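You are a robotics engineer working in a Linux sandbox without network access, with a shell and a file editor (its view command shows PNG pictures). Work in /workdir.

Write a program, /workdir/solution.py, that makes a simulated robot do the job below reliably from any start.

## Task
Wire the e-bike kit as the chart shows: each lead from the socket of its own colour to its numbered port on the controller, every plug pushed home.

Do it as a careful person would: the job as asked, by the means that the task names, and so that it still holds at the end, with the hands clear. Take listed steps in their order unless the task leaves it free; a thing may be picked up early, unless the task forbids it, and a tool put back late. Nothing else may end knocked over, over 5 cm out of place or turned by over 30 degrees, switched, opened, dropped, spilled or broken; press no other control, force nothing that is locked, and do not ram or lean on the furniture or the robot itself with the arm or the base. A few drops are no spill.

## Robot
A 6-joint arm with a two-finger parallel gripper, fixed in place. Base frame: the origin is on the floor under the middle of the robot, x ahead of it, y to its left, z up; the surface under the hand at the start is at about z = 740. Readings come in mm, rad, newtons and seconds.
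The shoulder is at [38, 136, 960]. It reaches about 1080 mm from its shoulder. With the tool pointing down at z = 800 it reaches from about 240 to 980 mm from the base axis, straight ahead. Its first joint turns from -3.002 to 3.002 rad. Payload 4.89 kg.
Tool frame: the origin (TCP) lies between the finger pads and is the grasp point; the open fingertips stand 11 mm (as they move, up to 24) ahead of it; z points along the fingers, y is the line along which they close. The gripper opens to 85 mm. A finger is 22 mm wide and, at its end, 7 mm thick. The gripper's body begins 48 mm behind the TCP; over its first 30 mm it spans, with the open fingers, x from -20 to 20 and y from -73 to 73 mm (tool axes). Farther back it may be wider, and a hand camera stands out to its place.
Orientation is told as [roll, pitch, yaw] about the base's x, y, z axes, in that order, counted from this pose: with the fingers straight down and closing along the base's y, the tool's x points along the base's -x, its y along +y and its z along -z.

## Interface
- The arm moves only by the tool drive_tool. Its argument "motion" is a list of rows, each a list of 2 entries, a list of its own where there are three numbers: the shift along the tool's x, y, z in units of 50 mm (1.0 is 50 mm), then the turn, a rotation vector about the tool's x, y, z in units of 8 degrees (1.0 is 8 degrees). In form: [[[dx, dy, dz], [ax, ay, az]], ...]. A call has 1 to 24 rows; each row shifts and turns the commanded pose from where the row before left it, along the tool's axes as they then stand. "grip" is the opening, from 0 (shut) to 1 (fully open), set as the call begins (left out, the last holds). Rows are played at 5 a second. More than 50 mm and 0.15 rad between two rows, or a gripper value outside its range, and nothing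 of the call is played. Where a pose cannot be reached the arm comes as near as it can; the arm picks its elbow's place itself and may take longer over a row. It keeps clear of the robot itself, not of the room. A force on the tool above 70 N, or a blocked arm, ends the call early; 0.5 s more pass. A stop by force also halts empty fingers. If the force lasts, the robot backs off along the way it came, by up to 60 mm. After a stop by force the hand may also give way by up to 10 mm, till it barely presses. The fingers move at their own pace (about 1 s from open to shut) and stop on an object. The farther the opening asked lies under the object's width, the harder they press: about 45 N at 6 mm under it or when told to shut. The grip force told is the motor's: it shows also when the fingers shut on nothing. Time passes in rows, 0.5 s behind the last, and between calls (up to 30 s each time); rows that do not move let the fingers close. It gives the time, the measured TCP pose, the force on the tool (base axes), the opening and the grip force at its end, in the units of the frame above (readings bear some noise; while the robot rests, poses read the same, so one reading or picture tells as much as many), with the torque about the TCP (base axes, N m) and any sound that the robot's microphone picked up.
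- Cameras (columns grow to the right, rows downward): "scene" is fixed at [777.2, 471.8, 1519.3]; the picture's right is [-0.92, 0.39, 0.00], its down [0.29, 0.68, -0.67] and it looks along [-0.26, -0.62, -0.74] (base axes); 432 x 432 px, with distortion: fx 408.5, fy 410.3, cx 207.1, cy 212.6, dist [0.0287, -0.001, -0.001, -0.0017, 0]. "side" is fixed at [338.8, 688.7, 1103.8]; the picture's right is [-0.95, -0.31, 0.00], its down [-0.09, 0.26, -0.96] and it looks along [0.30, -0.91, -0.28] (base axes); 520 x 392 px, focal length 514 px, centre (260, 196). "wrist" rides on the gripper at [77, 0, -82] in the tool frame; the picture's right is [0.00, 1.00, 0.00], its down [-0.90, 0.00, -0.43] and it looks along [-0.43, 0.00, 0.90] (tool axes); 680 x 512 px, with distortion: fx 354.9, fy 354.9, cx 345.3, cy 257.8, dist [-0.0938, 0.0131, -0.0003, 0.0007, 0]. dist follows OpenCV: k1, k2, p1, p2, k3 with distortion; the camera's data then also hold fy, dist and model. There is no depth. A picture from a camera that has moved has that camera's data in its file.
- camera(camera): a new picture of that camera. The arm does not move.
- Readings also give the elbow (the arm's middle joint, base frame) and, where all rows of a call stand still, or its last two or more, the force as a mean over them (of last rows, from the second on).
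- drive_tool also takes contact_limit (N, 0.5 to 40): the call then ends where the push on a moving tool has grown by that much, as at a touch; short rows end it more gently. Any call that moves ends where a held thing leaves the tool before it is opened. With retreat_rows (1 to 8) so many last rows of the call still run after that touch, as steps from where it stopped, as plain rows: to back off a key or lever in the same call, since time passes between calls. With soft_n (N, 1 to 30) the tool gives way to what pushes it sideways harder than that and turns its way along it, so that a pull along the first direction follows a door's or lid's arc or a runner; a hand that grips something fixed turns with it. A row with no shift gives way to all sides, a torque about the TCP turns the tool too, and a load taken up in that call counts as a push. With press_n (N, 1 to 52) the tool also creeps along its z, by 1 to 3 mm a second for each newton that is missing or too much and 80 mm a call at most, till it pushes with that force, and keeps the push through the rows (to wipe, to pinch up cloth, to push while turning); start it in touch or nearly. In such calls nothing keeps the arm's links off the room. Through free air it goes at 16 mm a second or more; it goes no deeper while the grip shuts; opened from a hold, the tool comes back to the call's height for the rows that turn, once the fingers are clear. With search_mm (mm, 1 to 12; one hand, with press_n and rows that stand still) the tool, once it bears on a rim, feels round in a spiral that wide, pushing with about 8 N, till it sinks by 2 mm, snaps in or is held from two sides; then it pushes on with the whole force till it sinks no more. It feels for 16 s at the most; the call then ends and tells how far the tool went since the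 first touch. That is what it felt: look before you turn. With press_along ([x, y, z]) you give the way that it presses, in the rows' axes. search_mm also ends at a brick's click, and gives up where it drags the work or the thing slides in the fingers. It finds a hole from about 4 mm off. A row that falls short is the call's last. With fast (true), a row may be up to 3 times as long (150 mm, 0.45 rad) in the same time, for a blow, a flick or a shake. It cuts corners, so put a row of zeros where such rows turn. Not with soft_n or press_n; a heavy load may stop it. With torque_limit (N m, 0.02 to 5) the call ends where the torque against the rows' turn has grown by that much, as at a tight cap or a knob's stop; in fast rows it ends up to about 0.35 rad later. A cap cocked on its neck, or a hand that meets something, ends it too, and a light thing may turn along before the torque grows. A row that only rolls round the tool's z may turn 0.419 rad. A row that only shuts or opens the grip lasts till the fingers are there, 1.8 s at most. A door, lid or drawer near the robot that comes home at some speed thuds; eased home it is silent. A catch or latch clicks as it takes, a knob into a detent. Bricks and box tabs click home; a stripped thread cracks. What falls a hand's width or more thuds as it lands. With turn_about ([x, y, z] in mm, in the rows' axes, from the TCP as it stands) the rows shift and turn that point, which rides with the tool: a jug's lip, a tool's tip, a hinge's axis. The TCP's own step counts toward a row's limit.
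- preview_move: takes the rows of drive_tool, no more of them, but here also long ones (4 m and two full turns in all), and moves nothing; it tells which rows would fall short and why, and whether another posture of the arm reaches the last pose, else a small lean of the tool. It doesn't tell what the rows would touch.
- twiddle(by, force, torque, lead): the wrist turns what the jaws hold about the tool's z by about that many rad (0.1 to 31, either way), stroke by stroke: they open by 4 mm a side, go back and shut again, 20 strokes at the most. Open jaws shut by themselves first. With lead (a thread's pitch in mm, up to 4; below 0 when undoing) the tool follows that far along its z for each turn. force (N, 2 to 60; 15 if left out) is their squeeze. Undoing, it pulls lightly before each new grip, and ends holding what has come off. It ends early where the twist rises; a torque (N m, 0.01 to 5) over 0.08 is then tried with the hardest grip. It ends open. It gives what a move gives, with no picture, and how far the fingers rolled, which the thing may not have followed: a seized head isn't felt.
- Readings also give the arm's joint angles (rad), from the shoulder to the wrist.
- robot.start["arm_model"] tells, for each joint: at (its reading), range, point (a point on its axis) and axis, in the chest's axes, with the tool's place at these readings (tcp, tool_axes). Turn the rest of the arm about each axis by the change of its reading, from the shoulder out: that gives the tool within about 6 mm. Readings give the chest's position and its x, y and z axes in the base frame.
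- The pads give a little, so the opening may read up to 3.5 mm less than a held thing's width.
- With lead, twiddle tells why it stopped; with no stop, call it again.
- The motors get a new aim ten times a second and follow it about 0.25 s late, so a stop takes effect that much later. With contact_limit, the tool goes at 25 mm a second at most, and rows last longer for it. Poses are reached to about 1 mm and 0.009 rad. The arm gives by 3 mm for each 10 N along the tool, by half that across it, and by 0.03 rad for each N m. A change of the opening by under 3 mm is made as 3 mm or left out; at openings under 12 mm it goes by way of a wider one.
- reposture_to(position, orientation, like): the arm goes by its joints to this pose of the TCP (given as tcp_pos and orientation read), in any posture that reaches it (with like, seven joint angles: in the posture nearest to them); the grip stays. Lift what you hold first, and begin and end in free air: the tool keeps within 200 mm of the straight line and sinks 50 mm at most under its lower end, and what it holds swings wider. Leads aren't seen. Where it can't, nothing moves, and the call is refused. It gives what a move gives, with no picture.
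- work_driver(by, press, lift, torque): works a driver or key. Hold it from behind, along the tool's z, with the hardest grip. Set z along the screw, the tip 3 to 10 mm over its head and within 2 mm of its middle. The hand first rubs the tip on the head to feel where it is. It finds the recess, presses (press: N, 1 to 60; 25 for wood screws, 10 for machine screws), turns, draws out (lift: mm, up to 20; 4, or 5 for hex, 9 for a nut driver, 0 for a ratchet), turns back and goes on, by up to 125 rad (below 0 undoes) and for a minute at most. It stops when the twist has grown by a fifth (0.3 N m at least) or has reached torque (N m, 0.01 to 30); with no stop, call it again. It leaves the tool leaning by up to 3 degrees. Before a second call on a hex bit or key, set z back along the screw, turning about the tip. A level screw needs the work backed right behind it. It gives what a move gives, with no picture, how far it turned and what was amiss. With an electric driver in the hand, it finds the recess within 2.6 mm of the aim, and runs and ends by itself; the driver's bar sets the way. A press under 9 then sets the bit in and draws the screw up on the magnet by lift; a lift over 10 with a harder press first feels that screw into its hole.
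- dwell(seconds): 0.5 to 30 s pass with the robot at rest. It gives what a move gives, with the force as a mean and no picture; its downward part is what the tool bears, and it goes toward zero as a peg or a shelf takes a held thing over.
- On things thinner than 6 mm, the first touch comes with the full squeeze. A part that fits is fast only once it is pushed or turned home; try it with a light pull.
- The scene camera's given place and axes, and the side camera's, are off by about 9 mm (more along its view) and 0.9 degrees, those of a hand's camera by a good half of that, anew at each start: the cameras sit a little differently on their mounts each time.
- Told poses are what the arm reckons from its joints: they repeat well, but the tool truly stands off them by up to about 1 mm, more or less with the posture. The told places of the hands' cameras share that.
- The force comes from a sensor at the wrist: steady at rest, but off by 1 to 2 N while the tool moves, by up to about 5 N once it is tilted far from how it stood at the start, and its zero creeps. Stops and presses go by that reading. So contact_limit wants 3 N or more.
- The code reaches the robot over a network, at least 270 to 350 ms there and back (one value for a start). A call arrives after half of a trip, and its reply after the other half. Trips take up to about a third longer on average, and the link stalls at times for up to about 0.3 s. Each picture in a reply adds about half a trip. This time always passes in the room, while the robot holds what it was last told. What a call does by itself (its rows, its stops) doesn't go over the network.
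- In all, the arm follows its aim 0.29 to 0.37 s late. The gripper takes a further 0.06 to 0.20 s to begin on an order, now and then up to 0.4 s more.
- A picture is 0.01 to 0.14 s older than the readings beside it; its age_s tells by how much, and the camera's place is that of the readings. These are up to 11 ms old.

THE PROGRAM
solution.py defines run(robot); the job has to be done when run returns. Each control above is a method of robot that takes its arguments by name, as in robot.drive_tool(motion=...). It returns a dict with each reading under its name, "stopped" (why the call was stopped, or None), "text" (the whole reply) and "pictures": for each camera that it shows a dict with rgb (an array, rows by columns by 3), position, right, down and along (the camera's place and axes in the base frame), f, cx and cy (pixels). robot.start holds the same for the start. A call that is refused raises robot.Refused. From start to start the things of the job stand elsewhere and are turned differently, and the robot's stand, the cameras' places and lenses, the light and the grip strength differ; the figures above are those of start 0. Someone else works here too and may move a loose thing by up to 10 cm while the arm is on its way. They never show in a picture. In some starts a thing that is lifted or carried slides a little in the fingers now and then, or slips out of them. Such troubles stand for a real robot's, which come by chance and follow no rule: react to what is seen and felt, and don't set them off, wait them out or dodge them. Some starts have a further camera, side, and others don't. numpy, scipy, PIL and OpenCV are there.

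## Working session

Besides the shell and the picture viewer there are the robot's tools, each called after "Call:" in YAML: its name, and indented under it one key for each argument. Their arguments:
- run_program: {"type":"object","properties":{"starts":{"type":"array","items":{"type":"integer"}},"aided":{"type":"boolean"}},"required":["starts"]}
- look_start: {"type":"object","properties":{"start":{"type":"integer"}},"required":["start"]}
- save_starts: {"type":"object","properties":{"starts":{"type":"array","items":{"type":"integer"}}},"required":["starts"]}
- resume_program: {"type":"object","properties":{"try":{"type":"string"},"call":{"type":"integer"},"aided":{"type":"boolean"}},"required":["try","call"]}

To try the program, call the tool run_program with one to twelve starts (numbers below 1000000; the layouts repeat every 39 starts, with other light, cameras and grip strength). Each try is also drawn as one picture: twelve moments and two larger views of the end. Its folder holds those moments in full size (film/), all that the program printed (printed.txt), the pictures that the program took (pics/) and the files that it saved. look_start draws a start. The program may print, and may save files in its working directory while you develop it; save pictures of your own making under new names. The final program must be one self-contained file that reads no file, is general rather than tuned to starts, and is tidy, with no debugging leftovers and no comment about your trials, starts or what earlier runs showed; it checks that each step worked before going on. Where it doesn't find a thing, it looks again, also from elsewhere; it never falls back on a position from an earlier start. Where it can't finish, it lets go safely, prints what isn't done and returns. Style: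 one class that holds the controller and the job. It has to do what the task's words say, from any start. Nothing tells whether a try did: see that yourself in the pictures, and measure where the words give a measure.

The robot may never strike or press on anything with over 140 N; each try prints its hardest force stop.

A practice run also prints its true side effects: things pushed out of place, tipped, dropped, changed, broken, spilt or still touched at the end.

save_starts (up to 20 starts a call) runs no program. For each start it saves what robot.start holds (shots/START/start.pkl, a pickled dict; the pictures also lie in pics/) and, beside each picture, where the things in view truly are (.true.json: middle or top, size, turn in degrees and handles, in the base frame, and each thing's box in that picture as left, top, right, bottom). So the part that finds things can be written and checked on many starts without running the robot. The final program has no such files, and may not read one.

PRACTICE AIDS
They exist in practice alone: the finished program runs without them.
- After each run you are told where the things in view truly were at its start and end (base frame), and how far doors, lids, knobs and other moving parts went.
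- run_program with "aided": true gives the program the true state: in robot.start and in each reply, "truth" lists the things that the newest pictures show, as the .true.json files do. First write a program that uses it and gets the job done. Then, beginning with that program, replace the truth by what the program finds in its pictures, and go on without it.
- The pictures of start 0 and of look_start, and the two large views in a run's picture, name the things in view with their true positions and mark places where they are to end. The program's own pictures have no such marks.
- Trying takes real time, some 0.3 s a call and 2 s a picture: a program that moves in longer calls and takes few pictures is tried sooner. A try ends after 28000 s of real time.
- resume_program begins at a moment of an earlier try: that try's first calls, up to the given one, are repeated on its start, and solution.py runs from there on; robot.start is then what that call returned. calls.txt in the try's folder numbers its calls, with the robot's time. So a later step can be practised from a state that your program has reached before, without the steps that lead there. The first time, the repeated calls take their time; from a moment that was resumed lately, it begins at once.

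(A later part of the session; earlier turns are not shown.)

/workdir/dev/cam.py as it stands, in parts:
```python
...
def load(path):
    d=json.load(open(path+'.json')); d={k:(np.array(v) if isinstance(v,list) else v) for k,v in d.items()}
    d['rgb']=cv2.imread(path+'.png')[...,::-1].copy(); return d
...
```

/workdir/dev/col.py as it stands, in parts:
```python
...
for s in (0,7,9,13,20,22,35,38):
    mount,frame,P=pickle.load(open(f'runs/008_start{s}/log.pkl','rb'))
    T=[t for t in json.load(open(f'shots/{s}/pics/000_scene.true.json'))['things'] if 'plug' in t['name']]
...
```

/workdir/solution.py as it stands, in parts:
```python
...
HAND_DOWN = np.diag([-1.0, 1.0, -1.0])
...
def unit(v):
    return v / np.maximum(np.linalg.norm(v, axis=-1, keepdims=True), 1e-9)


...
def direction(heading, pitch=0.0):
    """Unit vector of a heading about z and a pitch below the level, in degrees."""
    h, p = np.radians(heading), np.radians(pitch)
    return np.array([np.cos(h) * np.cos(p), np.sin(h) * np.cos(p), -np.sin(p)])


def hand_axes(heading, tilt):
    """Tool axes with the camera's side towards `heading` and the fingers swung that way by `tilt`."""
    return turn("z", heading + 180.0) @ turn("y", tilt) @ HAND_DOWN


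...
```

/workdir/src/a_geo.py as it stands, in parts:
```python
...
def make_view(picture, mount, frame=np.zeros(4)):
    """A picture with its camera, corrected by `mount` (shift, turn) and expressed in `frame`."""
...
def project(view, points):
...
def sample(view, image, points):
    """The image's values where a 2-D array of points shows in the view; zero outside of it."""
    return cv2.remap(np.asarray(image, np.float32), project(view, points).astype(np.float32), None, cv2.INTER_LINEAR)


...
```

View /workdir/dev/m.png

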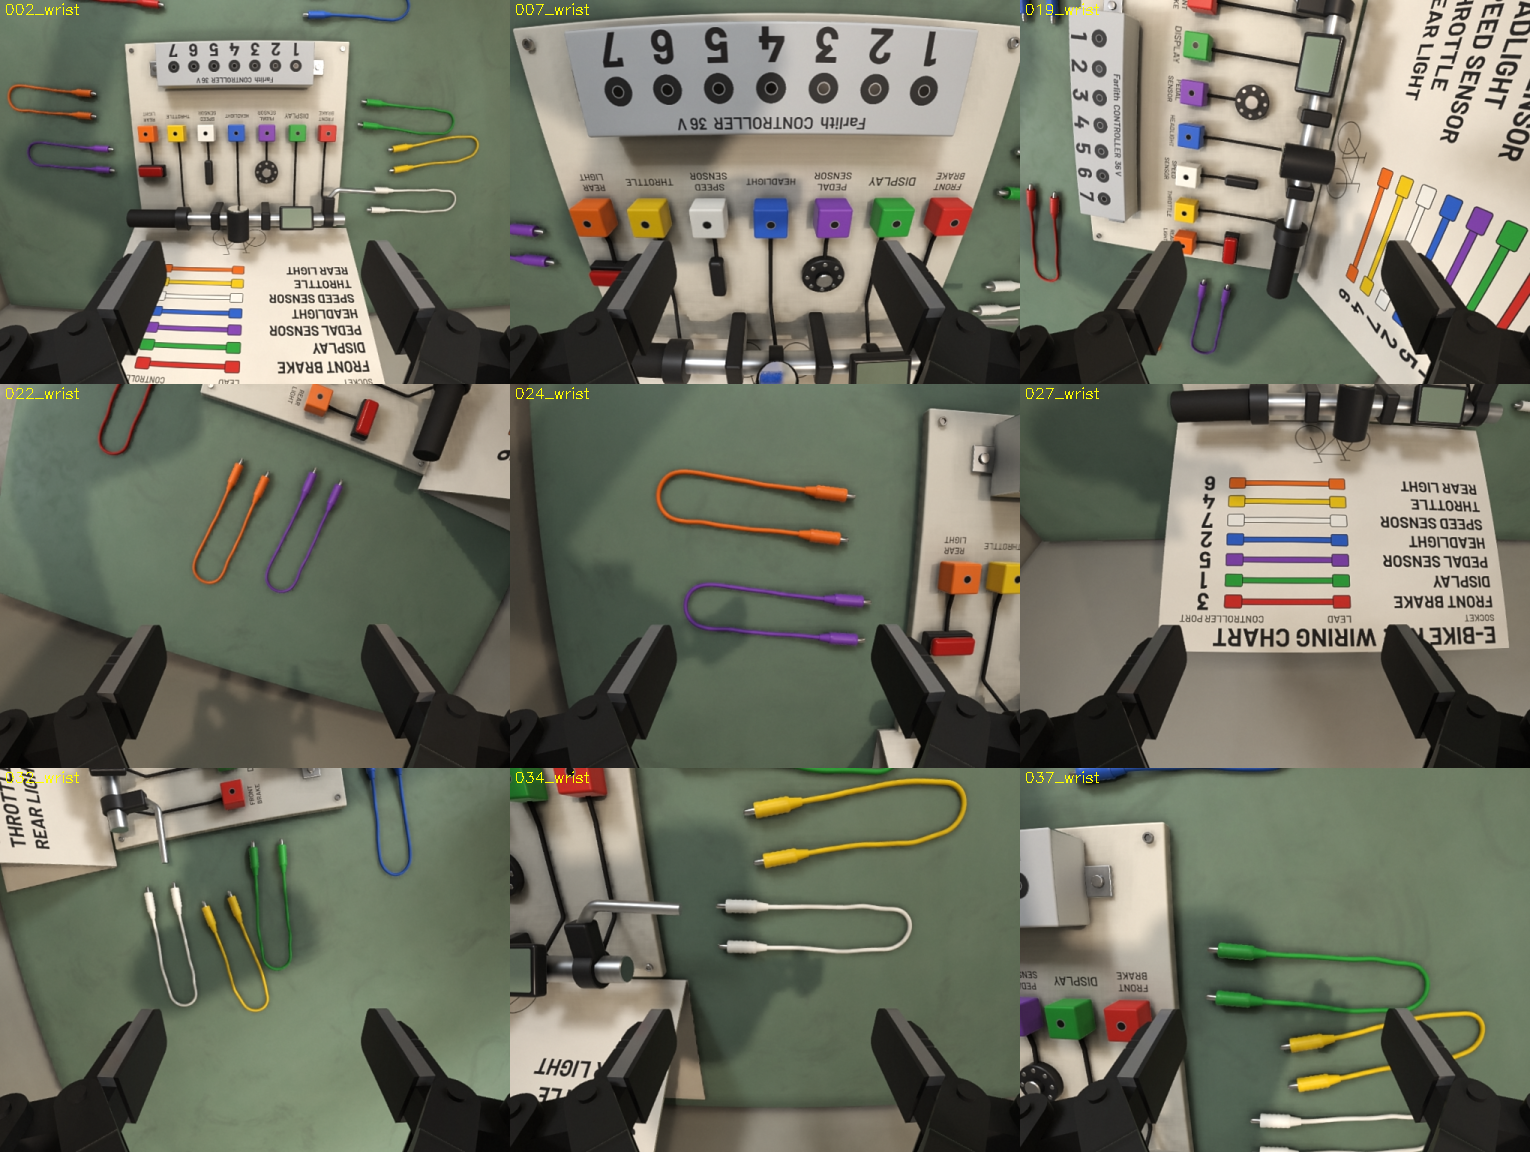

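```bash
cd /workdir && python3 -c "
import pickle,json
s=pickle.load(open('shots/0/start.pkl','rb'))
print({k:v for k,v in s.items() if k not in('pictures','text','truth')})
s=pickle.load(open('shots/7/start.pkl','rb'))
print(s['chest position'],s['chest axes'],s['tcp_pos'])
"; ls shots/0; head -c 700 shots/0/*scene*.true.json; grep -v '^pic' runs/007_start0/printed.txt | head -50 | cut -c1-220; tail -30 runs/007_start0/solution.py
```

```text
{'stopped': None, 'time': 0.0, 'tcp_pos': [399.8, 190.3, 1066.2], 'orientation': [0.0, -0.002, 0.0], 'wrist_force': [0.0, 0.0, 0.0], 'moment': [0.0, 0.0, 0.0], 'opening': 85.1, 'finger_force': 0.1, 'joint angles': [0.159, -0.291, 0.0, 2.014, 1.724, 1.571, 0.161], 'elbow': [-62.0, -11.9, 1366.8], 'chest position': [-0.0, -0.1, 959.9], 'chest axes': [[1.0, 0.0, 0.0], [0.0, 1.0, 0.0], [0.0, 0.0, 1.0]], 'arm_model': {'at': [0.1597, -0.29112, 0.0, 2.01341, 1.72404, 1.57132, 0.16005], 'range': [[-2.96706, 2.96706], [-1.65806, 1.95477], [0.0, 0.0], [0.03491, 2.86234], [-1.15192, 4.76475], [-2.96706, 2.96706], [-3.05433, 3.05433]], 'point': [[60.0, 0.0, 0.0], [38.1, 136.2, 0.0], [38.1, 136.2, 0.0], [-61.6, -12.5, 407.1], [321.0, 49.1, 348.0], [300.8, 174.5, 348.0], [399.7, 190.4, 248.2]], 'axis': [[0.0, 0.0, 1.0], [-0.159, 0.9873, 0.0], [0.0, 0.0, 0.0], [-0.159, 0.9873, 0.0], [0.159, -0.9873, 0.0], [-0.9873, -0.159, -0.0017], [0.0018, -0.0003, -1.0]], 'slides': [False, False, False, False, False, False, False], 'tcp': [400.0, 190.3, 106.1], 'tool_axes': [[-1.0, 0.0004, -0.0018], [0.0004, 1.0, -0.0003], [0.0018, -0.0003, -1.0]]}}
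[0.1, -0.3, 959.9] [[1.0, 0.0004, 0.0], [-0.0004, 1.0, 0.0], [0.0, 0.0, 1.0]] [555.5, -161.7, 1048.1]
pics
start.pkl
{'stopped': None, 'text': "would fall short: row 3 (row 3: the arm would meet the robot's body; short by 53.0 mm and 0.122 rad; another posture of the arm reaches the last pose)", 'would fall short': "row 3 (row 3: the a
{'stopped': None, 'text': "would fall short: row 6, 7 (row 6: the arm would meet the robot's body; short by 33.0 mm and 0.244 rad; no clear posture reaches the last pose from here; it does with the tool turned by [0.157,
{'stopped': None, 'text': 'would fall short: row 6, 7, 8 (row 6: joint 3 at its end (1 is at the shoulder); short by 46.0 mm and 0.105 rad; no clear posture reaches the last pose from here)', 'would fall short': 'row 6, 
{'stopped': None, 'text': 'would fall short: row 6, 7 (row 6: joint 6 at its end (1 is at the shoulder); short by 8.0 mm and 0.052 rad; another posture of the arm reaches the last pose)', 'would fall short': 'row 6, 7 (r
go [447.4 -30.1 758.5] err [-0.3  0.3  4.4] [-0.  0.  0.] t 10.2 F [-0.8, 0.3, -0.4] op 21.7 0.1 stopped in row 5: the force on the tool changed by as much as was asked; the commanded pose now lies on the row's line, as 
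go [447.1 -29.8 762.9] err [0.1 0.  0.1] [0. 0. 0.] t 12.6 F [-0.3, 0.3, 0.0] op 11.8 45.4 None None 2.0
[ 8.6  0.  43. ]
over tip [-0.1 -1.1  9.1] F [1.43, -0.64, -0.36] [0.04, 0.14, 0.15] ([537.0, -119.0, 819.0], -89.0, 2) 11.8 20.9 []
(0, 0) tip [-0.3 -0.8 -0.3] F [-2.41, 0.26, 17.95] [0.31, 0.32, 0.21] ([537.0, -119.0, 810.0], -89.0, 2) 11.8 24.4 []
(2, 0) tip [ 2.8 -0.2 -0.4] F [0.54, 1.07, 16.91] [0.44, 0.12, 0.16] ([540.0, -118.0, 810.0], -90.0, 2) 11.8 29.1 []
(-2, 0) tip [-0.3  1.3 -4.2] F [4.79, 3.41, 6.65] [0.38, -0.01, 0.09] ([537.0, -116.0, 806.0], -90.0, 1) 11.8 33.8 []
(0, 2) tip [-0.3  1.9 -3.9] F [-1.14, -1.5, 6.33] [0.09, 0.12, 0.11] ([537.0, -116.0, 806.0], -90.0, 1) 11.8 38.4 []
(0, -2) tip [ 0.1 -2.4 -0.8] F [-2.34, -0.42, 17.33] [0.34, 0.29, 0.2] ([538.0, -120.0, 810.0], -90.0, 0) 11.8 43.1 []
(3, 0) tip [ 2.9  1.1 -0.8] F [-1.49, 1.84, 17.62] [0.45, 0.16, 0.18] ([540.0, -117.0, 810.0], -90.0, 0) 11.8 47.8 []
(-3, 0) tip [-0.6  1.6 -3.3] F [5.18, 2.7, 8.57] [0.3, -0.12, 0.01] ([537.0, -116.0, 807.0], -90.0, 1) 11.8 52.6 []
(0, 3) tip [-0.6  2.6 -3.9] F [-1.5, -1.67, 7.54] [0.09, 0.24, 0.18] ([537.0, -115.0, 807.0], -90.0, 2) 11.0 57.3 []
(0, -3) tip [ 0.2 -1.8 -0.7] F [-0.97, 1.55, 14.79] [0.36, 0.2, 0.17] ([537.0, -120.0, 810.0], -90.0, 2) 11.0 62.0 []
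(4, 0) tip [ 3.9  1.8 -0.7] F [-0.77, 1.51, 14.62] [0.4, 0.21, 0.18] ([541.0, -116.0, 810.0], -90.0, 2) 11.0 66.7 []
(-4, 0) tip [-4.1  1.4 -1. ] F [-1.95, -0.41, 15.14] [0.26, 0.23, 0.16] ([533.0, -116.0, 810.0], -90.0, 2) 11.0 71.5 []
(0, 4) tip [ 0.2  5.9 -0.5] F [-0.86, 1.64, 14.65] [0.36, 0.22, 0.19] ([538.0, -112.0, 810.0], -90.0, 2) 11.0 76.2 []
(0, -4) tip [-0.1 -1.5 -0.7] F [-0.91, 1.35, 14.55] [0.41, 0.23, 0.18] ([537.0, -120.0, 810.0], -90.0, 2) 11.0 80.8 []
search tip [-1.2  4.9 -5.5] F [1.08, -1.39, 6.74] [0.11, 0.2, 0.18] ([536.0, -114.0, 805.0], -89.0, 6) 11.8 94.7 ['the tool went since the first touch: [-4.1, -1.6, -5.1]', 'stopped in row 5: it sank and bears again, or 
up tip [-0.9  5.5 19.4] F [1.24, -0.45, -0.72] [0.08, 0.15, 0.15] ([536.0, -113.0, 830.0], -89.0, 6) 11.8 98.4 []
tilt6 tip [-0.2 -0.4 -2. ] F [-0.41, 1.1, 11.78] [0.26, 0.15, 0.12] ([537.0, -116.0, 809.0], -89.0, 13) 11.8 102.1 []
 push tip [ 0.2  1.5 -6.8] F [-2.75, 8.04, 31.56] [0.68, 0.26, 0.15] ([538.0, -114.0, 808.0], -89.0, 19) 11.8 104.7 []
 pull tip [-0.  -0.2 -6.1] F [1.12, -0.35, -0.53] [0.04, 0.13, 0.11] ([537.0, -115.0, 809.0], -89.0, 21) 11.8 106.9 []
 pull tip [-0.1 -0.4 -2.8] F [1.05, -0.54, -0.43] [0.11, 0.13, 0.1] ([537.0, -115.0, 812.0], -89.0, 21) 11.8 108.5 []
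 pull tip [-0.3 -0.5  0.2] F [0.99, -0.31, -0.9] [0.06, 0.11, 0.09] ([537.0, -115.0, 815.0], -89.0, 21) 11.8 110.0 []
 pull tip [-0.1 -0.4  8.5] F [1.22, -0.4, -0.9] [0.06, 0.13, 0.1] ([537.0, -115.0, 824.0], -89.0, 21) 11.0 112.0 []
tilt-6 tip [-0.3 -0.3 -5.6] F [1.46, -0.74, -0.12] [0.09, 0.13, 0.17] ([537.0, -121.0, 809.0], -89.0, 9) 11.0 115.8 []
 push tip [ 0.1 -0.2 -6.6] F [-3.18, 2.36, 32.68] [0.73, 0.25, 0.22] ([537.0, -121.0, 809.0], -89.0, 8) 11.8 118.4 []
 pull tip [-0.3 -0.4 -5.7] F [1.55, -0.78, -0.68] [0.11, 0.15, 0.19] ([537.0, -121.0, 810.0], -89.0, 9) 11.8 120.5 []
 pull tip [ 0.  -0.3 -2.6] F [1.51, -0.7, -0.6] [0.1, 0.13, 0.16] ([537.0, -121.0, 813.0], -89.0, 9) 11.8 122.1 []
 pull tip [ 0.  -0.2  0.4] F [1.48, -0.5, -1.07] [0.16, 0.11, 0.14] ([537.0, -121.0, 816.0], -89.0, 9) 11.8 123.6 []
 pull tip [-0.3 -0.   8.7] F [1.31, -0.82, -1.28] [0.2, 0.14, 0.15] ([537.0, -121.0, 824.0], -89.0, 9) 11.8 125.6 []
tilt12 tip [ 0.2 -0.5 -5.7] F [1.19, -0.19, -0.12] [0.02, 0.11, 0.06] ([538.0, -112.0, 810.0], -89.0, 27) 11.0 129.5 []
 push tip [-0.1  1.3 -9.1] F [-3.02, 6.66, 25.61] [0.48, 0.22, 0.1] ([537.0, -110.0, 807.0], -89.0, 32) 11.8 132.1 []
 pull tip [-0.5  0.1 -5.5] F [0.97, -0.17, -0.53] [0.07, 0.12, 0.07] ([537.0, -111.0, 810.0], -89.0, 33) 11.8 134.2 []
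 pull tip [-0.7 -0.1 -2.5] F [0.96, -0.2, -0.84] [0.03, 0.15, 0.07] ([537.0, -111.0, 813.0], -89.0, 33) 11.8 135.8 []
 pull tip [-0.5 -0.1  0.5] F [1.17, -0.04, -0.75] [0.02, 0.15, 0.09] ([537.0, -111.0, 816.0], -89.0, 33) 11.8 137.3 []
 pull tip [ 0.2 -0.3  8.7] F [1.06, -0.14, -0.83] [0.05, 0.16, 0.07] ([538.0, -111.0, 824.0], -89.0, 33) 11.8 139.3 []
tilt-12 tip [-0.  -0.3 -4.7] F [1.88, -0.74, -0.61] [0.04, 0.13, 0.23] ([538.0, -124.0, 811.0], -89.0, 9) 11.0 143.4 []
 push tip [ 0.2 -0.4 -6.8] F [2.4, 2.35, 32.86] [0.78, 0.21, 0.31] ([537.0, -124.0, 809.0], -90.0, 8) 11.8 146.0 []
 pull tip [-0.3 -0.6 -5.5] F [1.8, -0.83, -0.8] [0.15, 0.16, 0.21] ([537.0, -124.0, 810.0], -89.0, 9) 11.8 148.2 []
 pull tip [-0.1 -0.7 -2.6] F [1.82, -0.85, -0.71] [0.17, 0.15, 0.21] ([537.0, -124.0, 813.0], -89.0, 9) 11.8 149.7 []
 pull tip [-0.7 -0.1  0.5] F [1.84, -0.73, -1.14] [0.2, 0.18, 0.25] ([537.0, -123.0, 816.0], -89.0, 9) 11.8 151.3 []
 pull tip [-0.4  0.2  8.4] F [1.58, -0.76, -1.1] [0.16, 0.15, 0.22] ([537.0, -123.0, 824.0], -89.0, 9) 11.8 153.3 []
tilt20 tip [-0.5  0.3 -4.8] F [1.12, 0.0, 0.11] [0.02, 0.13, 0.06] ([537.0, -106.0, 810.0], -89.0, 41) 11.8 157.7 []
 push tip [ -0.2   0.9 -10.2] F [-2.25, 3.79, 18.18] [0.13, 0.2, 0.08] ([537.0, -106.0, 804.0], -89.0, 42) 11.0 160.3 []
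 pull tip [-0.6  0.2 -5.3] F [0.86, 0.11, -0.72] [0.01, 0.11, 0.04] ([537.0, -106.0, 809.0], -89.0, 43) 11.0 162.4 []
    b=B(robot); a=55
    for P,R in [([400,100,820],tool(0,-35)),([500,-100,765],tool(180,55)),([1050,250,765],tool(90,55)),([600,-150,850],tool(179,0))]:
        cp,cR=b.cp,b.cR; rows=b.rows(P,R,step=100,ang=.5); b.cp,b.cR=cp,cR
        o=robot.preview_move(motion=rows); print({k:v for k,v in o.items() if k not in('truth',)})
    q(b.go,[450,0,900],tool(90,30))
    phi=-88;c=np.array([448,-46,745.5]);d=np.array([np.cos(np.radians(phi)),np.sin(np.radians(phi)),0]);R=tool(phi+180,a)
    p=np.r_[(c-3*d)[:2],740]-R@[-11,0,23.5]
    q(b.go,p+[0,0,60],R,grip=.25);q(b.go,p+[0,0,3],R,step=15);b.go(p+[0,0,-4],R,step=1,contact_limit=3);b.go(b.cp,grip=0,still=3)
    t=b.R.T@(c+24*d-b.p);t[1]=0;print(t)
    q(b.go,b.cp+[0,0,100],step=20); b.pic()
    H=np.array([537.4,-117.3,786]);R=tool(90,a-90)
    def rep(tag,o):
        T=[(x['centre'],x['yaw'],x['tilt']) for x in o['truth'] if x['name']=='blue plug'][1]
        print(tag,'tip',b.p+b.R@t-H,'F',o.get('mean force',o['wrist_force']),o['moment'],T,o['opening'],o['time'],[l for l in o['text'].split('\n') if l.split(':')[0] not in STD and 'allow' not in l])
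    q(b.go,H+[-60,0,30]-R@t,R,step=20);rep('over',q(b.go,H+[0,0,10]-R@t,R,step=20,still=2))
    for off in [(0,0),(2,0),(-2,0),(0,2),(0,-2),(3,0),(-3,0),(0,3),(0,-3),(4,0),(-4,0),(0,4),(0,-4)]:
        q(b.go,H+[*off,3]-R@t,R); rep(off,q(b.go,H+[*off,-6]-R@t,R,step=2,still=2)); q(b.go,H+[*off,3]-R@t,R)
    b.pic()
    q(b.go,H+[3,3.5,1]-R@t,R)
    o=b.take(robot.drive_tool(motion=[[[0,0,0],[0,0,0]]]*5,press_n=8,search_mm=6,press_along=(R.T@[0,0,-1]).tolist())); rep('search',o); b.cp,b.cR=b.p.copy(),b.R.copy(); b.pic()
    rep('up',q(b.go,b.cp+[0,0,25],step=3,still=2));b.cp,b.cR=b.p.copy(),b.R.copy()
    for tl in [6,-6,12,-12,20]:
        R=tool(90,a-90+tl)
        q(b.go,H+[0,0,3]-R@t,R); rep(f'tilt{tl}',q(b.go,H+[0,0,-6]-R@t,R,step=2,still=2)); rep(' push',q(b.go,H+[0,0,-18]-R@t,R,step=2,still=2))
        for z in (-6,-3,0,8): rep(' pull',q(b.go,H+[0,0,z]-R@t,R,step=3,still=2))
    R=tool(90,a-90)
    q(b.go,H+[0,0,3]-R@t,R);rep(' push',q(b.go,H+[0,0,-18]-R@t,R,step=2,still=2));q(b.go,H+[0,0,-10]-R@t,R)
    for y in (1,2,3,5): rep(f'side{y}',q(b.go,H+[0,y,-10]-R@t,R,still=2))
    b.pic()
    print(' '*3000)head: cannot open 'shots/0/*scene*.true.json' for reading: No such file or directory
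```

```bash
cd /workdir && ls shots/0/pics; cat dev/st.py; python3 - <<'E'
import json,glob,numpy as np
for s in range(39):
    T={}
    for f in glob.glob(f'shots/{s}/pics/*.true.json'):
        j=json.load(open(f)); j=j if isinstance(j,list) else j.get('things',j)
        for t in j: T[(t['name'],tuple(t.get('centre',t.get('top',[0,0,0]))))]=t
    if s==0: print(list(T.values())[:3], {k[0] for k in T})
    print(s,' | '.join(c[0]+' '+' '.join(f"{k[1][0]:.0f},{k[1][1]:.0f},{t['yaw']:.0f}" for k,t in T.items() if k[0]==c+' plug') for c in('white','purple','blue')))
E
```

```text
000_scene.json
000_scene.png
000_scene.true.json
000_side.json
000_side.png
000_side.true.json
000_wrist.json
000_wrist.png
000_wrist.true.json
import json,numpy as np
np.set_printoptions(precision=0,suppress=True,linewidth=200)
A={}
for i in range(39):
    T=json.load(open(f'shots/{i}/pics/000_scene.true.json'))['things']
    for t in T:
        if 'plug' in t['name']: A.setdefault(t['name'],[]).append(t['centre']+[t['yaw'],t['tilt'],i])
        elif 'lead' not in t['name']: print(t)
for k,v in A.items():
    v=np.array(v); print(k,len(v),v.min(0),v.max(0),v.mean(0)); print('   odd',v[(abs(v[:,2]-746)>1)|(abs(v[:,4]-90)>2)].tolist())
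[{'name': 'red lead', 'centre': [392.0, -414.0, 743.0], 'corners': [[370.0, -474.0, 742.0], [399.0, -476.0, 742.0], [423.0, -344.0, 746.0], [383.0, -338.0, 746.0]], 'top_z': 746.0, 'box': [200, 126, 225, 155]}, {'name': 'red plug', 'centre': [387.0, -317.0, 746.0], 'size': [11.0, 11.0, 48.0], 'yaw': -8.0, 'tilt': 90, 'foot_top_z': [740.0, 751.0], 'box': [224, 153, 230, 165]}, {'name': 'red plug', 'centre': [426.0, -323.0, 746.0], 'size': [11.0, 11.0, 48.0], 'yaw': -8.0, 'tilt': 90, 'foot_top_z': [740.0, 751.0], 'box': [210, 155, 217, 168]}] {'purple lead', 'purple plug', 'red plug', 'white lead', 'white plug', 'blue lead', 'yellow lead', 'green lead', 'green plug', 'red lead', 'blue plug'}
0 w 749,93,-1 789,92,-1 | p 669,-436,-4 708,-439,-4 | b 408,-47,2 448,-46,2
1 w 824,123,-156 850,95,151 | p 782,-432,-12 821,-440,-12 | b 505,100,13 544,109,13
2 w 858,121,1 898,121,1 | p 761,-401,7 801,-397,7 | b 536,156,0 576,156,0
3 w 850,77,24 887,93,25 | p 717,-414,5 757,-411,5 | b 439,84,31 473,105,31
4 w 792,223,-22 829,207,-22 | p 700,-360,-30 735,-381,-30 | b 419,174,-23 455,158,-23
5 w 843,110,-111 885,93,-17 | p 798,-518,21 836,-504,21 | b 519,-31,21 557,-17,21
6 w 834,208,-14 855,197,-18 | p 732,-397,-107 747,-397,70 | b 481,161,-20 518,147,-20
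7 w 866,186,38 892,213,28 | p 768,-324,-15 807,-335,-15 | b 447,165,18 485,178,18
8 w 800,155,14 839,164,15 | p 760,-371,5 800,-368,5 | b 484,145,14 523,154,14
9 w 791,72,-25 827,55,-25 | p 727,-437,-16 756,-452,-13 | b 547,89,1 587,89,1
10 w 800,111,12 840,119,12 | p 766,-424,14 805,-414,14 | b 484,121,-32 518,99,-32
11 w 866,276,24 903,292,24 | p 775,-293,3 815,-291,3 | b 518,150,4 558,153,4
12 w 744,121,-34 777,98,-34 | p 705,-434,-22 742,-449,-22 | b 410,98,-12 449,89,-12
13 w 948,147,-12 987,138,-12 | p 809,-464,5 849,-465,3 | b 576,22,3 616,24,3
14 w 844,211,-28 879,192,-28 | p 784,-382,12 823,-375,12 | b 478,83,1 518,83,1
15 w 815,273,-17 853,261,-17 | p 789,-277,3 829,-275,3 | b 422,163,11 461,170,11
16 w 757,163,-12 796,155,-12 | p 664,-377,10 704,-371,10 | b 408,26,36 441,49,36
17 w 889,185,-13 928,175,-13 | p 869,-355,-11 908,-363,-11 | b 651,156,2 691,156,1
18 w 861,97,-39 892,72,-38 | p 824,-438,-27 860,-456,-27 | b 576,94,-3 616,91,-3
19 w 939,243,-28 974,223,-28 | p 867,-353,12 906,-345,12 | b 659,193,31 694,213,31
20 w 854,21,33 888,42,31 | p 776,-493,148 808,-514,129 | b 468,15,23 505,30,23
21 w 813,66,20 850,79,20 | p 752,-476,20 790,-463,20 | b 446,41,-21 483,27,-21
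22 w 823,100,-37 855,76,-37 | p 790,-440,-10 829,-447,-10 | b 548,56,29 583,75,29
23 w 1013,184,26 1050,201,26 | p 874,-341,31 909,-321,31 | b 699,210,15 738,219,15
24 w 814,219,13 853,228,13 | p 732,-329,-34 765,-352,-34 | b 427,75,-9 467,69,-9
25 w 897,79,-32 931,58,-31 | p 872,-417,-33 906,-439,-33 | b 536,7,20 574,21,20
26 w 969,178,27 1005,196,27 | p 826,-330,13 865,-322,13 | b 563,45,30 597,64,30
27 w 859,70,9 899,76,9 | p 823,-461,17 861,-450,17 | b 518,37,-37 549,13,-37
28 w 970,202,23 1007,217,23 | p 871,-346,31 906,-326,31 | b 582,129,20 619,142,20
29 w 795,91,-21 832,77,-21 | p 766,-425,-4 806,-428,-4 | b 479,23,-23 515,6,-23
30 w 1013,220,4 1053,222,4 | p 905,-325,22 942,-311,22 | b 602,110,0 642,110,0
31 w 921,118,6 961,122,6 | p 887,-401,20 925,-388,20 | b 553,98,-11 592,90,-11
32 w 932,198,25 969,215,25 | p 902,-324,-15 941,-335,-15 | b 550,196,-15 588,186,-15
33 w 813,251,-4 853,248,-4 | p 706,-338,7 746,-333,7 | b 495,228,-31 529,207,-31
34 w 819,40,-27 854,22,-27 | p 738,-500,16 776,-489,16 | b 480,63,-23 517,47,-23
35 w 788,147,-10 827,139,-10 | p 713,-487,30 748,-468,30 | b 451,2,-37 482,-22,-37
36 w 874,105,-28 916,104,2 | p 770,-455,-32 804,-476,-32 | b 542,85,-14 581,75,-14
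37 w 844,117,11 883,124,11 | p 847,-421,-14 886,-431,-14 | b 497,106,-13 536,97,-13
38 w 811,294,4 848,293,8 | p 772,-291,26 808,-274,26 | b 437,114,-10 476,106,-10
```

```bash
cd /workdir && cat > src/c_arm.py <<'E'


# ---------------------------------------------------------------- the arm

def arm_build(start):
    """The arm's lengths and joint ranges, from the model that the robot tells."""
    model = start["arm_model"]
    chest = np.array(start["chest axes"]).T
    point, across = np.array(model["point"]), np.array(model["axis"][1])

    def length(a, b):
        return np.linalg.norm(np.cross(point[b] - point[a], across))

    return SimpleNamespace(
        root=start["chest position"] + chest @ point[0], upper=length(1, 3), fore=length(3, 4), wrist=length(5, 6),
        hand=np.linalg.norm(model["tcp"] - point[6]), aside=(point[5] - point[0]) @ across,
        crank=(point[5] - point[4]) @ across, roll=np.degrees(model["range"][6][1]))


def arm_posture(arm, tcp, axes):
    """Where the wrist's joints stand for a tool pose, the reach to spare (mm) and the last joint's angle."""
    centre = tcp - arm.hand * axes[:, 2]
    x, y, _ = centre - arm.root
    swing = np.degrees(np.arctan2(y, x) - np.arcsin(arm.aside / max(np.hypot(x, y), arm.aside)))
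    left = direction(swing + 90)
    link = unit(np.cross(axes[:, 2], left))
    second = centre - arm.wrist * link
    first = second - arm.crank * left
    return SimpleNamespace(
        joints=np.array([first, second, centre]), swing=swing, out=(first - arm.root) @ direction(swing),
        spare=arm.upper + arm.fore - np.linalg.norm(first - arm.root),
        roll=np.degrees(np.arctan2(link @ axes[:, 1], -link @ axes[:, 0])))
E
cat > dev/build.sh <<'E'
#!/bin/bash
# usage: build.sh [extra dev file]
cd /workdir; cat src/[a-z]_*.py $@ > solution.py; cat src/[a-z]_*.py > dev/lib.py
E
chmod +x dev/build.sh; cat src/[a-z]_*.py > dev/lib.py; cat > dev/reach.py <<'E'
import sys; sys.path.insert(0,'dev')
from lib import *
import json,pickle
st=pickle.load(open('shots/0/start.pkl','rb')); arm=arm_build(st); print(arm)
for s in (0,7,9):
    st=pickle.load(open(f'shots/{s}/start.pkl','rb'))
    print(arm_posture(arm,np.array(st['tcp_pos']),Rotation.from_euler('xyz',st['orientation']).as_matrix()@HAND_DOWN),np.degrees(st['joint angles']))
for s in range(39):
    T=json.load(open(f'shots/{s}/pics/000_scene.true.json'))['things']; o=f'{s} '
    for c,dy in (('white',-90),('purple',90)):
      for t in T:
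        if t['name']==c+' plug':
            r=[]
            for tilt in (55,45,0,-20):
                R=hand_axes(t['yaw']+dy,tilt); p=np.r_[t['centre'][:2],740]-R@[-11*np.sign(tilt),0,23.5]; P=arm_posture(arm,p,R); r.append(int(P.spare))
                if tilt==55: y=int(P.joints[:,1].min())
            o+=f"{c[0]}{r}"+(f'y{y} ' if dy>0 else ' ')
    print(o)
E
python3 dev/reach.py
```

```text
namespace(root=array([ 6.000e+01, -1.000e-01,  9.599e+02]), upper=np.float64(425.01792847477736), fore=np.float64(392.0161074020802), wrist=np.float64(141.40334090174989), hand=np.float64(142.10035186444824), aside=np.float64(133.99665), crank=np.float64(127.01922), roll=np.float64(175.00021824019274))
namespace(joints=array([[ 280.10690117,   42.41415175, 1208.02085863],
       [ 259.91146967,  167.81760782, 1208.02085863],
       [ 399.51579949,  190.3       , 1208.30006766]]), swing=np.float64(9.148572102185225), out=np.float64(224.0665448318234), spare=np.float64(482.64136022362976), roll=np.float64(9.148554114459177)) [  9.11002894 -16.67307184   0.         115.39369994  98.77792388
  90.01166962   9.2246205 ]
namespace(joints=array([[ 367.7496885 , -191.34131577, 1190.20035186],
       [ 436.85678191,  -84.76696665, 1190.20035186],
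       [ 555.5       , -161.7       , 1190.20035186]]), swing=np.float64(-32.9609972254225), out=np.float64(362.2629253785893), spare=np.float64(387.70739600676194), roll=np.float64(-32.96099722542251)) [-33.002369     3.09397209   0.         100.78327616 103.99183982
  90.01166962 -33.002369  ]
namespace(joints=array([[ 443.74222675, -101.98993917, 1239.30035186],
       [ 478.49091189,   20.18375329, 1239.30035186],
       [ 614.5       ,  -18.5       , 1239.30035186]]), swing=np.float64(-15.876831023252302), out=np.float64(396.9772937692768), spare=np.float64(331.5402533010546), roll=np.float64(-15.876831023252306)) [-15.9282267    6.58901464   0.          89.7824865   96.31420536
  90.01166962 -15.9282267 ]
0 w[235, 244, 273, 278] w[197, 206, 233, 238] p[100, 130, 219, 234]y-565 p[70, 99, 184, 199]y-572 
1 w[122, 143, 193, 200] w[208, 211, 171, 142] p[43, 67, 125, 135]y-564 p[9, 31, 87, 96]y-575 
2 w[126, 135, 160, 164] w[88, 96, 120, 124] p[29, 61, 159, 177]y-552 p[0, 31, 126, 144]y-552 
3 w[169, 179, 173, 156] w[132, 142, 134, 117] p[59, 91, 191, 209]y-558 p[31, 62, 158, 175]y-560 
4 w[82, 111, 202, 226] w[55, 83, 171, 193] p[209, 220, 233, 230]y-472 p[170, 180, 192, 189]y-493 
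5 w[4, 41, 176, 203] w[60, 79, 136, 152] p[-100, -64, 64, 90]y-663 p[-120, -85, 41, 66]y-654 
6 w[72, 95, 165, 184] w[46, 71, 148, 168] p[218, 230, 187, 136]y-386 p[-10, 28, 174, 205]y-492 
7 w[139, 151, 139, 117] w[104, 112, 107, 95] p[134, 152, 189, 192]y-461 p[96, 113, 148, 152]y-475 
8 w[195, 201, 211, 208] w[157, 162, 171, 167] p[54, 84, 175, 191]y-524 p[24, 53, 140, 156]y-525 
9 w[135, 159, 233, 253] w[105, 128, 198, 217] p[92, 114, 170, 178]y-561 p[51, 75, 137, 147]y-578 
10 w[204, 210, 219, 215] w[164, 169, 178, 174] p[-3, 30, 143, 165]y-575 p[-28, 5, 114, 135]y-570 
11 w[104, 109, 114, 109] w[64, 69, 74, 68] p[93, 120, 195, 207]y-455 p[60, 86, 158, 170]y-457 
12 w[141, 172, 274, 299] w[117, 147, 244, 269] p[127, 147, 190, 195]y-553 p[91, 110, 150, 155]y-568 
13 w[-3, 13, 66, 80] w[-38, -21, 28, 42] p[-43, -11, 85, 104]y-613 p[-69, -39, 50, 68]y-616 
14 w[25, 56, 155, 180] w[0, 30, 125, 150] p[12, 44, 148, 168]y-539 p[-15, 16, 116, 135]y-537 
15 w[49, 77, 164, 187] w[21, 48, 132, 154] p[90, 116, 187, 199]y-442 p[57, 82, 150, 161]y-444 
16 w[169, 190, 252, 269] w[136, 156, 215, 231] p[113, 147, 256, 275]y-521 p[86, 119, 224, 243]y-520 
17 w[34, 55, 117, 134] w[1, 21, 81, 97] p[21, 40, 83, 89]y-504 p[-14, 3, 43, 49]y-515 
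18 w[23, 55, 160, 186] w[2, 32, 131, 157] p[56, 67, 86, 85]y-553 p[17, 27, 45, 45]y-571 
19 w[-76, -45, 54, 80] w[-101, -71, 25, 50] p[-40, -9, 85, 104]y-521 p[-69, -39, 52, 70]y-516 
20 w[172, 187, 173, 145] w[138, 151, 138, 112] p[84, 89, 97, 94]y-406 p[3, 16, 58, 70]y-460 
21 w[204, 214, 212, 197] w[167, 176, 173, 160] p[-36, 0, 127, 152]y-621 p[-57, -21, 102, 126]y-613 
22 w[64, 96, 198, 223] w[39, 70, 168, 193] p[26, 51, 114, 125]y-575 p[-7, 16, 77, 87]y-585 
23 w[-3, 3, -4, -18] w[-43, -36, -44, -58] p[-77, -41, 84, 109]y-506 p[-99, -64, 58, 83]y-491 
24 w[157, 164, 182, 183] w[118, 124, 142, 143] p[218, 223, 219, 211]y-436 p[177, 182, 179, 171]y-459 
25 w[10, 38, 126, 149] w[-15, 11, 93, 115] p[50, 54, 53, 47]y-525 p[10, 14, 12, 6]y-547 
26 w[39, 47, 39, 25] w[1, 8, 0, -13] p[4, 35, 133, 151]y-497 p[-24, 6, 99, 117]y-493 
27 w[152, 157, 165, 160] w[112, 117, 124, 120] p[-76, -42, 75, 98]y-614 p[-100, -66, 47, 70]y-608 
28 w[30, 36, 34, 23] w[-8, -2, -5, -15] p[-77, -41, 84, 110]y-510 p[-99, -63, 59, 84]y-495 
29 w[136, 159, 227, 245] w[105, 126, 191, 209] p[37, 65, 143, 156]y-566 p[5, 32, 106, 120]y-572 
30 w[-46, -38, -12, -6] w[-84, -76, -51, -46] p[-80, -47, 61, 82]y-498 p[-107, -74, 30, 52]y-488 
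31 w[77, 83, 97, 97] w[37, 43, 57, 57] p[-100, -66, 47, 69]y-566 p[-125, -92, 18, 40]y-557 
32 w[69, 75, 72, 60] w[29, 35, 32, 20] p[24, 38, 64, 66]y-474 p[-14, -1, 23, 25]y-487 
33 w[99, 118, 173, 188] w[65, 83, 136, 150] p[112, 143, 239, 255]y-490 p[83, 114, 205, 221]y-490 
34 w[111, 135, 207, 227] w[81, 104, 173, 191] p[-35, 0, 124, 148]y-641 p[-56, -21, 99, 123]y-635 
35 w[153, 171, 225, 239] w[120, 137, 188, 201] p[-25, 11, 152, 180]y-622 p[-40, -3, 135, 162]y-609 
36 w[35, 62, 146, 168] w[78, 84, 104, 107] p[99, 109, 123, 121]y-564 p[60, 70, 83, 81]y-585 
37 w[159, 165, 174, 171] w[120, 125, 134, 131] p[8, 27, 74, 81]y-557 p[-28, -9, 34, 41]y-570 
38 w[101, 116, 160, 172] w[81, 92, 126, 134] p[44, 79, 198, 220]y-456 p[21, 55, 170, 192]y-444 
```

```bash
cd /workdir && python3 - <<'E'
s=open('src/c_arm.py').read()
s=s.replace('''fore=length(3, 4), wrist=length(5, 6),
        hand=np.linalg.norm(model["tcp"] - point[6]), aside=(point[5] - point[0]) @ across,
        crank=(point[5] - point[4]) @ across, roll=np.degrees(model["range"][6][1]))''','''fore=length(3, 4),
        wrist=(point[5] - point[6]) @ model["axis"][5], hand=(model["tcp"] - point[5]) @ model["axis"][6],
        aside=(point[5] - point[0]) @ across, crank=(point[5] - point[4]) @ across,
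        roll=np.degrees(model["range"][6][1]))''')
open('src/c_arm.py','w').write(s)
E
cat src/[a-z]_*.py > dev/lib.py; python3 dev/reach.py | tail -39
```

```text
0 w[166, 182, 232, 240] w[129, 145, 192, 200] p[15, 48, 178, 217]y-662 p[-13, 19, 144, 181]y-669 
1 w[50, 75, 153, 170] w[227, 220, 131, 78] p[-30, -4, 84, 107]y-659 p[-64, -38, 46, 68]y-670 
2 w[61, 75, 119, 126] w[24, 38, 79, 86] p[-57, -22, 119, 163]y-647 p[-85, -51, 85, 128]y-647 
3 w[163, 167, 133, 101] w[126, 129, 94, 62] p[-28, 6, 150, 195]y-653 p[-55, -21, 117, 160]y-655 
4 w[-13, 21, 161, 210] w[-38, -4, 130, 177] p[152, 167, 193, 188]y-544 p[113, 127, 152, 147]y-567 
5 w[-96, -54, 136, 202] w[-24, 1, 96, 125] p[-198, -158, 24, 86]y-754 p[-217, -178, 0, 61]y-744 
6 w[-16, 13, 125, 162] w[-43, -12, 107, 148] p[300, 292, 146, 60]y-370 p[-117, -73, 133, 210]y-538 
7 w[147, 150, 99, 58] w[86, 89, 67, 42] p[66, 88, 148, 158]y-554 p[29, 50, 107, 117]y-567 
8 w[149, 157, 171, 163] w[113, 121, 130, 121] p[-31, 2, 134, 175]y-618 p[-60, -27, 100, 138]y-619 
9 w[44, 75, 193, 232] w[15, 45, 158, 195] p[18, 44, 129, 150]y-651 p[-23, 3, 96, 121]y-673 
10 w[161, 169, 179, 169] w[121, 128, 137, 128] p[-95, -58, 103, 156]y-668 p[-119, -82, 73, 125]y-663 
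11 w[65, 71, 74, 62] w[25, 31, 33, 22] p[12, 43, 154, 185]y-548 p[-18, 11, 117, 147]y-549 
12 w[42, 79, 233, 288] w[19, 55, 204, 256] p[58, 81, 149, 163]y-633 p[22, 45, 110, 122]y-651 
13 w[-85, -61, 25, 52] w[-118, -95, -11, 14] p[-130, -95, 44, 89]y-708 p[-154, -121, 9, 50]y-712 
14 w[-71, -35, 114, 168] w[-95, -60, 85, 136] p[-77, -41, 108, 156]y-632 p[-103, -68, 76, 122]y-629 
15 w[-44, -10, 123, 170] w[-70, -37, 91, 136] p[11, 40, 147, 176]y-535 p[-20, 8, 109, 137]y-536 
16 w[81, 109, 212, 243] w[50, 77, 175, 205] p[22, 59, 216, 266]y-615 p[-3, 32, 184, 232]y-614 
17 w[-51, -23, 76, 109] w[-82, -56, 40, 71] p[-47, -24, 42, 57]y-598 p[-82, -61, 3, 17]y-608 
18 w[-74, -37, 119, 175] w[-94, -58, 91, 144] p[-2, 12, 45, 46]y-637 p[-40, -26, 4, 5]y-657 
19 w[-172, -136, 13, 67] w[-195, -160, -15, 36] p[-126, -92, 45, 88]y-612 p[-154, -121, 11, 53]y-607 
20 w[195, 198, 132, 83] w[153, 156, 97, 52] p[39, 47, 56, 48]y-375 p[-73, -52, 18, 38]y-445 
21 w[191, 195, 171, 144] w[152, 155, 132, 107] p[-133, -93, 86, 148]y-712 p[-153, -114, 61, 121]y-704 
22 w[-33, 3, 157, 212] w[-56, -20, 128, 180] p[-49, -21, 73, 99]y-670 p[-82, -55, 36, 61]y-680 
23 w[-19, -16, -45, -71] w[-59, -57, -85, -110] p[-174, -134, 43, 104]y-587 p[-195, -156, 18, 77]y-571 
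24 w[100, 112, 141, 142] w[61, 73, 101, 101] p[170, 180, 179, 164]y-508 p[131, 140, 138, 124]y-533 
25 w[-83, -49, 85, 132] w[-106, -74, 53, 97] p[3, 11, 12, 1]y-607 p[-36, -28, -27, -38]y-631 
26 w[26, 29, 0, -28] w[-13, -10, -39, -66] p[-82, -47, 92, 136]y-588 p[-110, -76, 59, 101]y-583 
27 w[110, 117, 124, 114] w[70, 77, 83, 74] p[-171, -132, 34, 90]y-706 p[-193, -156, 6, 61]y-699 
28 w[4, 8, -6, -25] w[-35, -31, -46, -64] p[-174, -134, 44, 105]y-592 p[-195, -155, 19, 78]y-576 
29 w[47, 76, 186, 222] w[17, 45, 151, 185] p[-43, -12, 102, 135]y-662 p[-74, -44, 66, 98]y-668 
30 w[-112, -97, -53, -43] w[-149, -135, -92, -83] p[-172, -135, 20, 71]y-584 p[-197, -161, -9, 39]y-574 
31 w[23, 33, 56, 55] w[-15, -5, 16, 15] p[-192, -155, 6, 60]y-654 p[-217, -180, -22, 29]y-645 
32 w[47, 50, 31, 9] w[6, 9, -8, -29] p[-37, -19, 23, 29]y-566 p[-75, -58, -17, -11]y-579 
33 w[15, 41, 133, 161] w[-16, 7, 95, 122] p[25, 60, 198, 240]y-584 p[-2, 31, 164, 205]y-583 
34 w[21, 51, 167, 205] w[-7, 21, 132, 169] p[-131, -92, 83, 143]y-735 p[-151, -112, 59, 117]y-728 
35 w[69, 94, 184, 211] w[37, 62, 147, 172] p[-128, -86, 112, 182]y-709 p[-142, -100, 94, 163]y-695 
36 w[-56, -24, 105, 150] w[18, 30, 63, 67] p[42, 57, 83, 80]y-634 p[4, 18, 42, 40]y-657 
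37 w[114, 122, 134, 125] w[75, 83, 94, 86] p[-61, -38, 33, 50]y-652 p[-97, -74, -6, 9]y-664 
38 w[22, 44, 120, 141] w[9, 27, 85, 99] p[-49, -11, 158, 214]y-540 p[-72, -34, 130, 184]y-528 
```

```bash
cd /workdir && cat > dev/rect.py <<'E'
import sys; sys.path.insert(0,'dev')
from lib import *
import pickle,json
L=[]
for s in (0,7,22,35):
    mount,frame,pics=pickle.load(open(f'runs/008_start{s}/log.pkl','rb'))
    T=json.load(open(f'shots/{s}/pics/000_scene.true.json'))['things']; row=[]
    for c in ('green','white','purple'):
        best=None
        for t in T:
            if t['name']!=c+' plug': continue
            for p in pics:
                v=make_view(p,mount); C=np.r_[t['centre'][:2],745.5]; px=project(v,C); d=np.linalg.norm(v.eye-C)
                if 60<px[0]<620 and 30<px[1]<310 and(best is None or d<best[0]): best=(d,v,C,t)
        if best is None: row.append(np.zeros((200,560,3),np.uint8)); continue
        d,v,C,t=best; a=direction(t['yaw']+(90 if c=='purple' else -90)); n=unit(np.cross(a,C-v.eye))
        w,u=np.mgrid[-12.5:12.5:.125,-40:30:.125]
        im=sample(v,v.rgb,C+u[...,None]*a+w[...,None]*n).astype(np.uint8)
        for k in range(-40,30,5): im[:10 if k else 25,int((k+40)*8)]=255
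        cv2.putText(im,f'{d:.0f}',(3,190),0,.5,(255,255,255)); row.append(im)
    L.append(np.hstack(row))
cv2.imwrite('dev/m.png',np.vstack(L)[...,::-1])
E
python3 dev/rect.py; ls runs/007_start0/pics runs/004_start0/pics | grep wrist.png; python3 -c "
import cv2,numpy as np,glob
f=sorted(glob.glob('runs/007_start0/pics/*wrist.png'))[1:]
cv2.imwrite('dev/m1.png',np.hstack([cv2.resize(cv2.imread(x)[230:450,290:410],None,fx=3.5,fy=3.5,interpolation=cv2.INTER_CUBIC) for x in f]))"
```

```text
000_wrist.png
005_wrist.png
010_wrist.png
013_wrist.png
015_wrist.png
019_wrist.png
022_wrist.png
027_wrist.png
032_wrist.png
037_wrist.png
042_wrist.png
043_wrist.png
048_wrist.png
052_wrist.png
000_wrist.png
013_wrist.png
066_wrist.png
070_wrist.png
125_wrist.png
```

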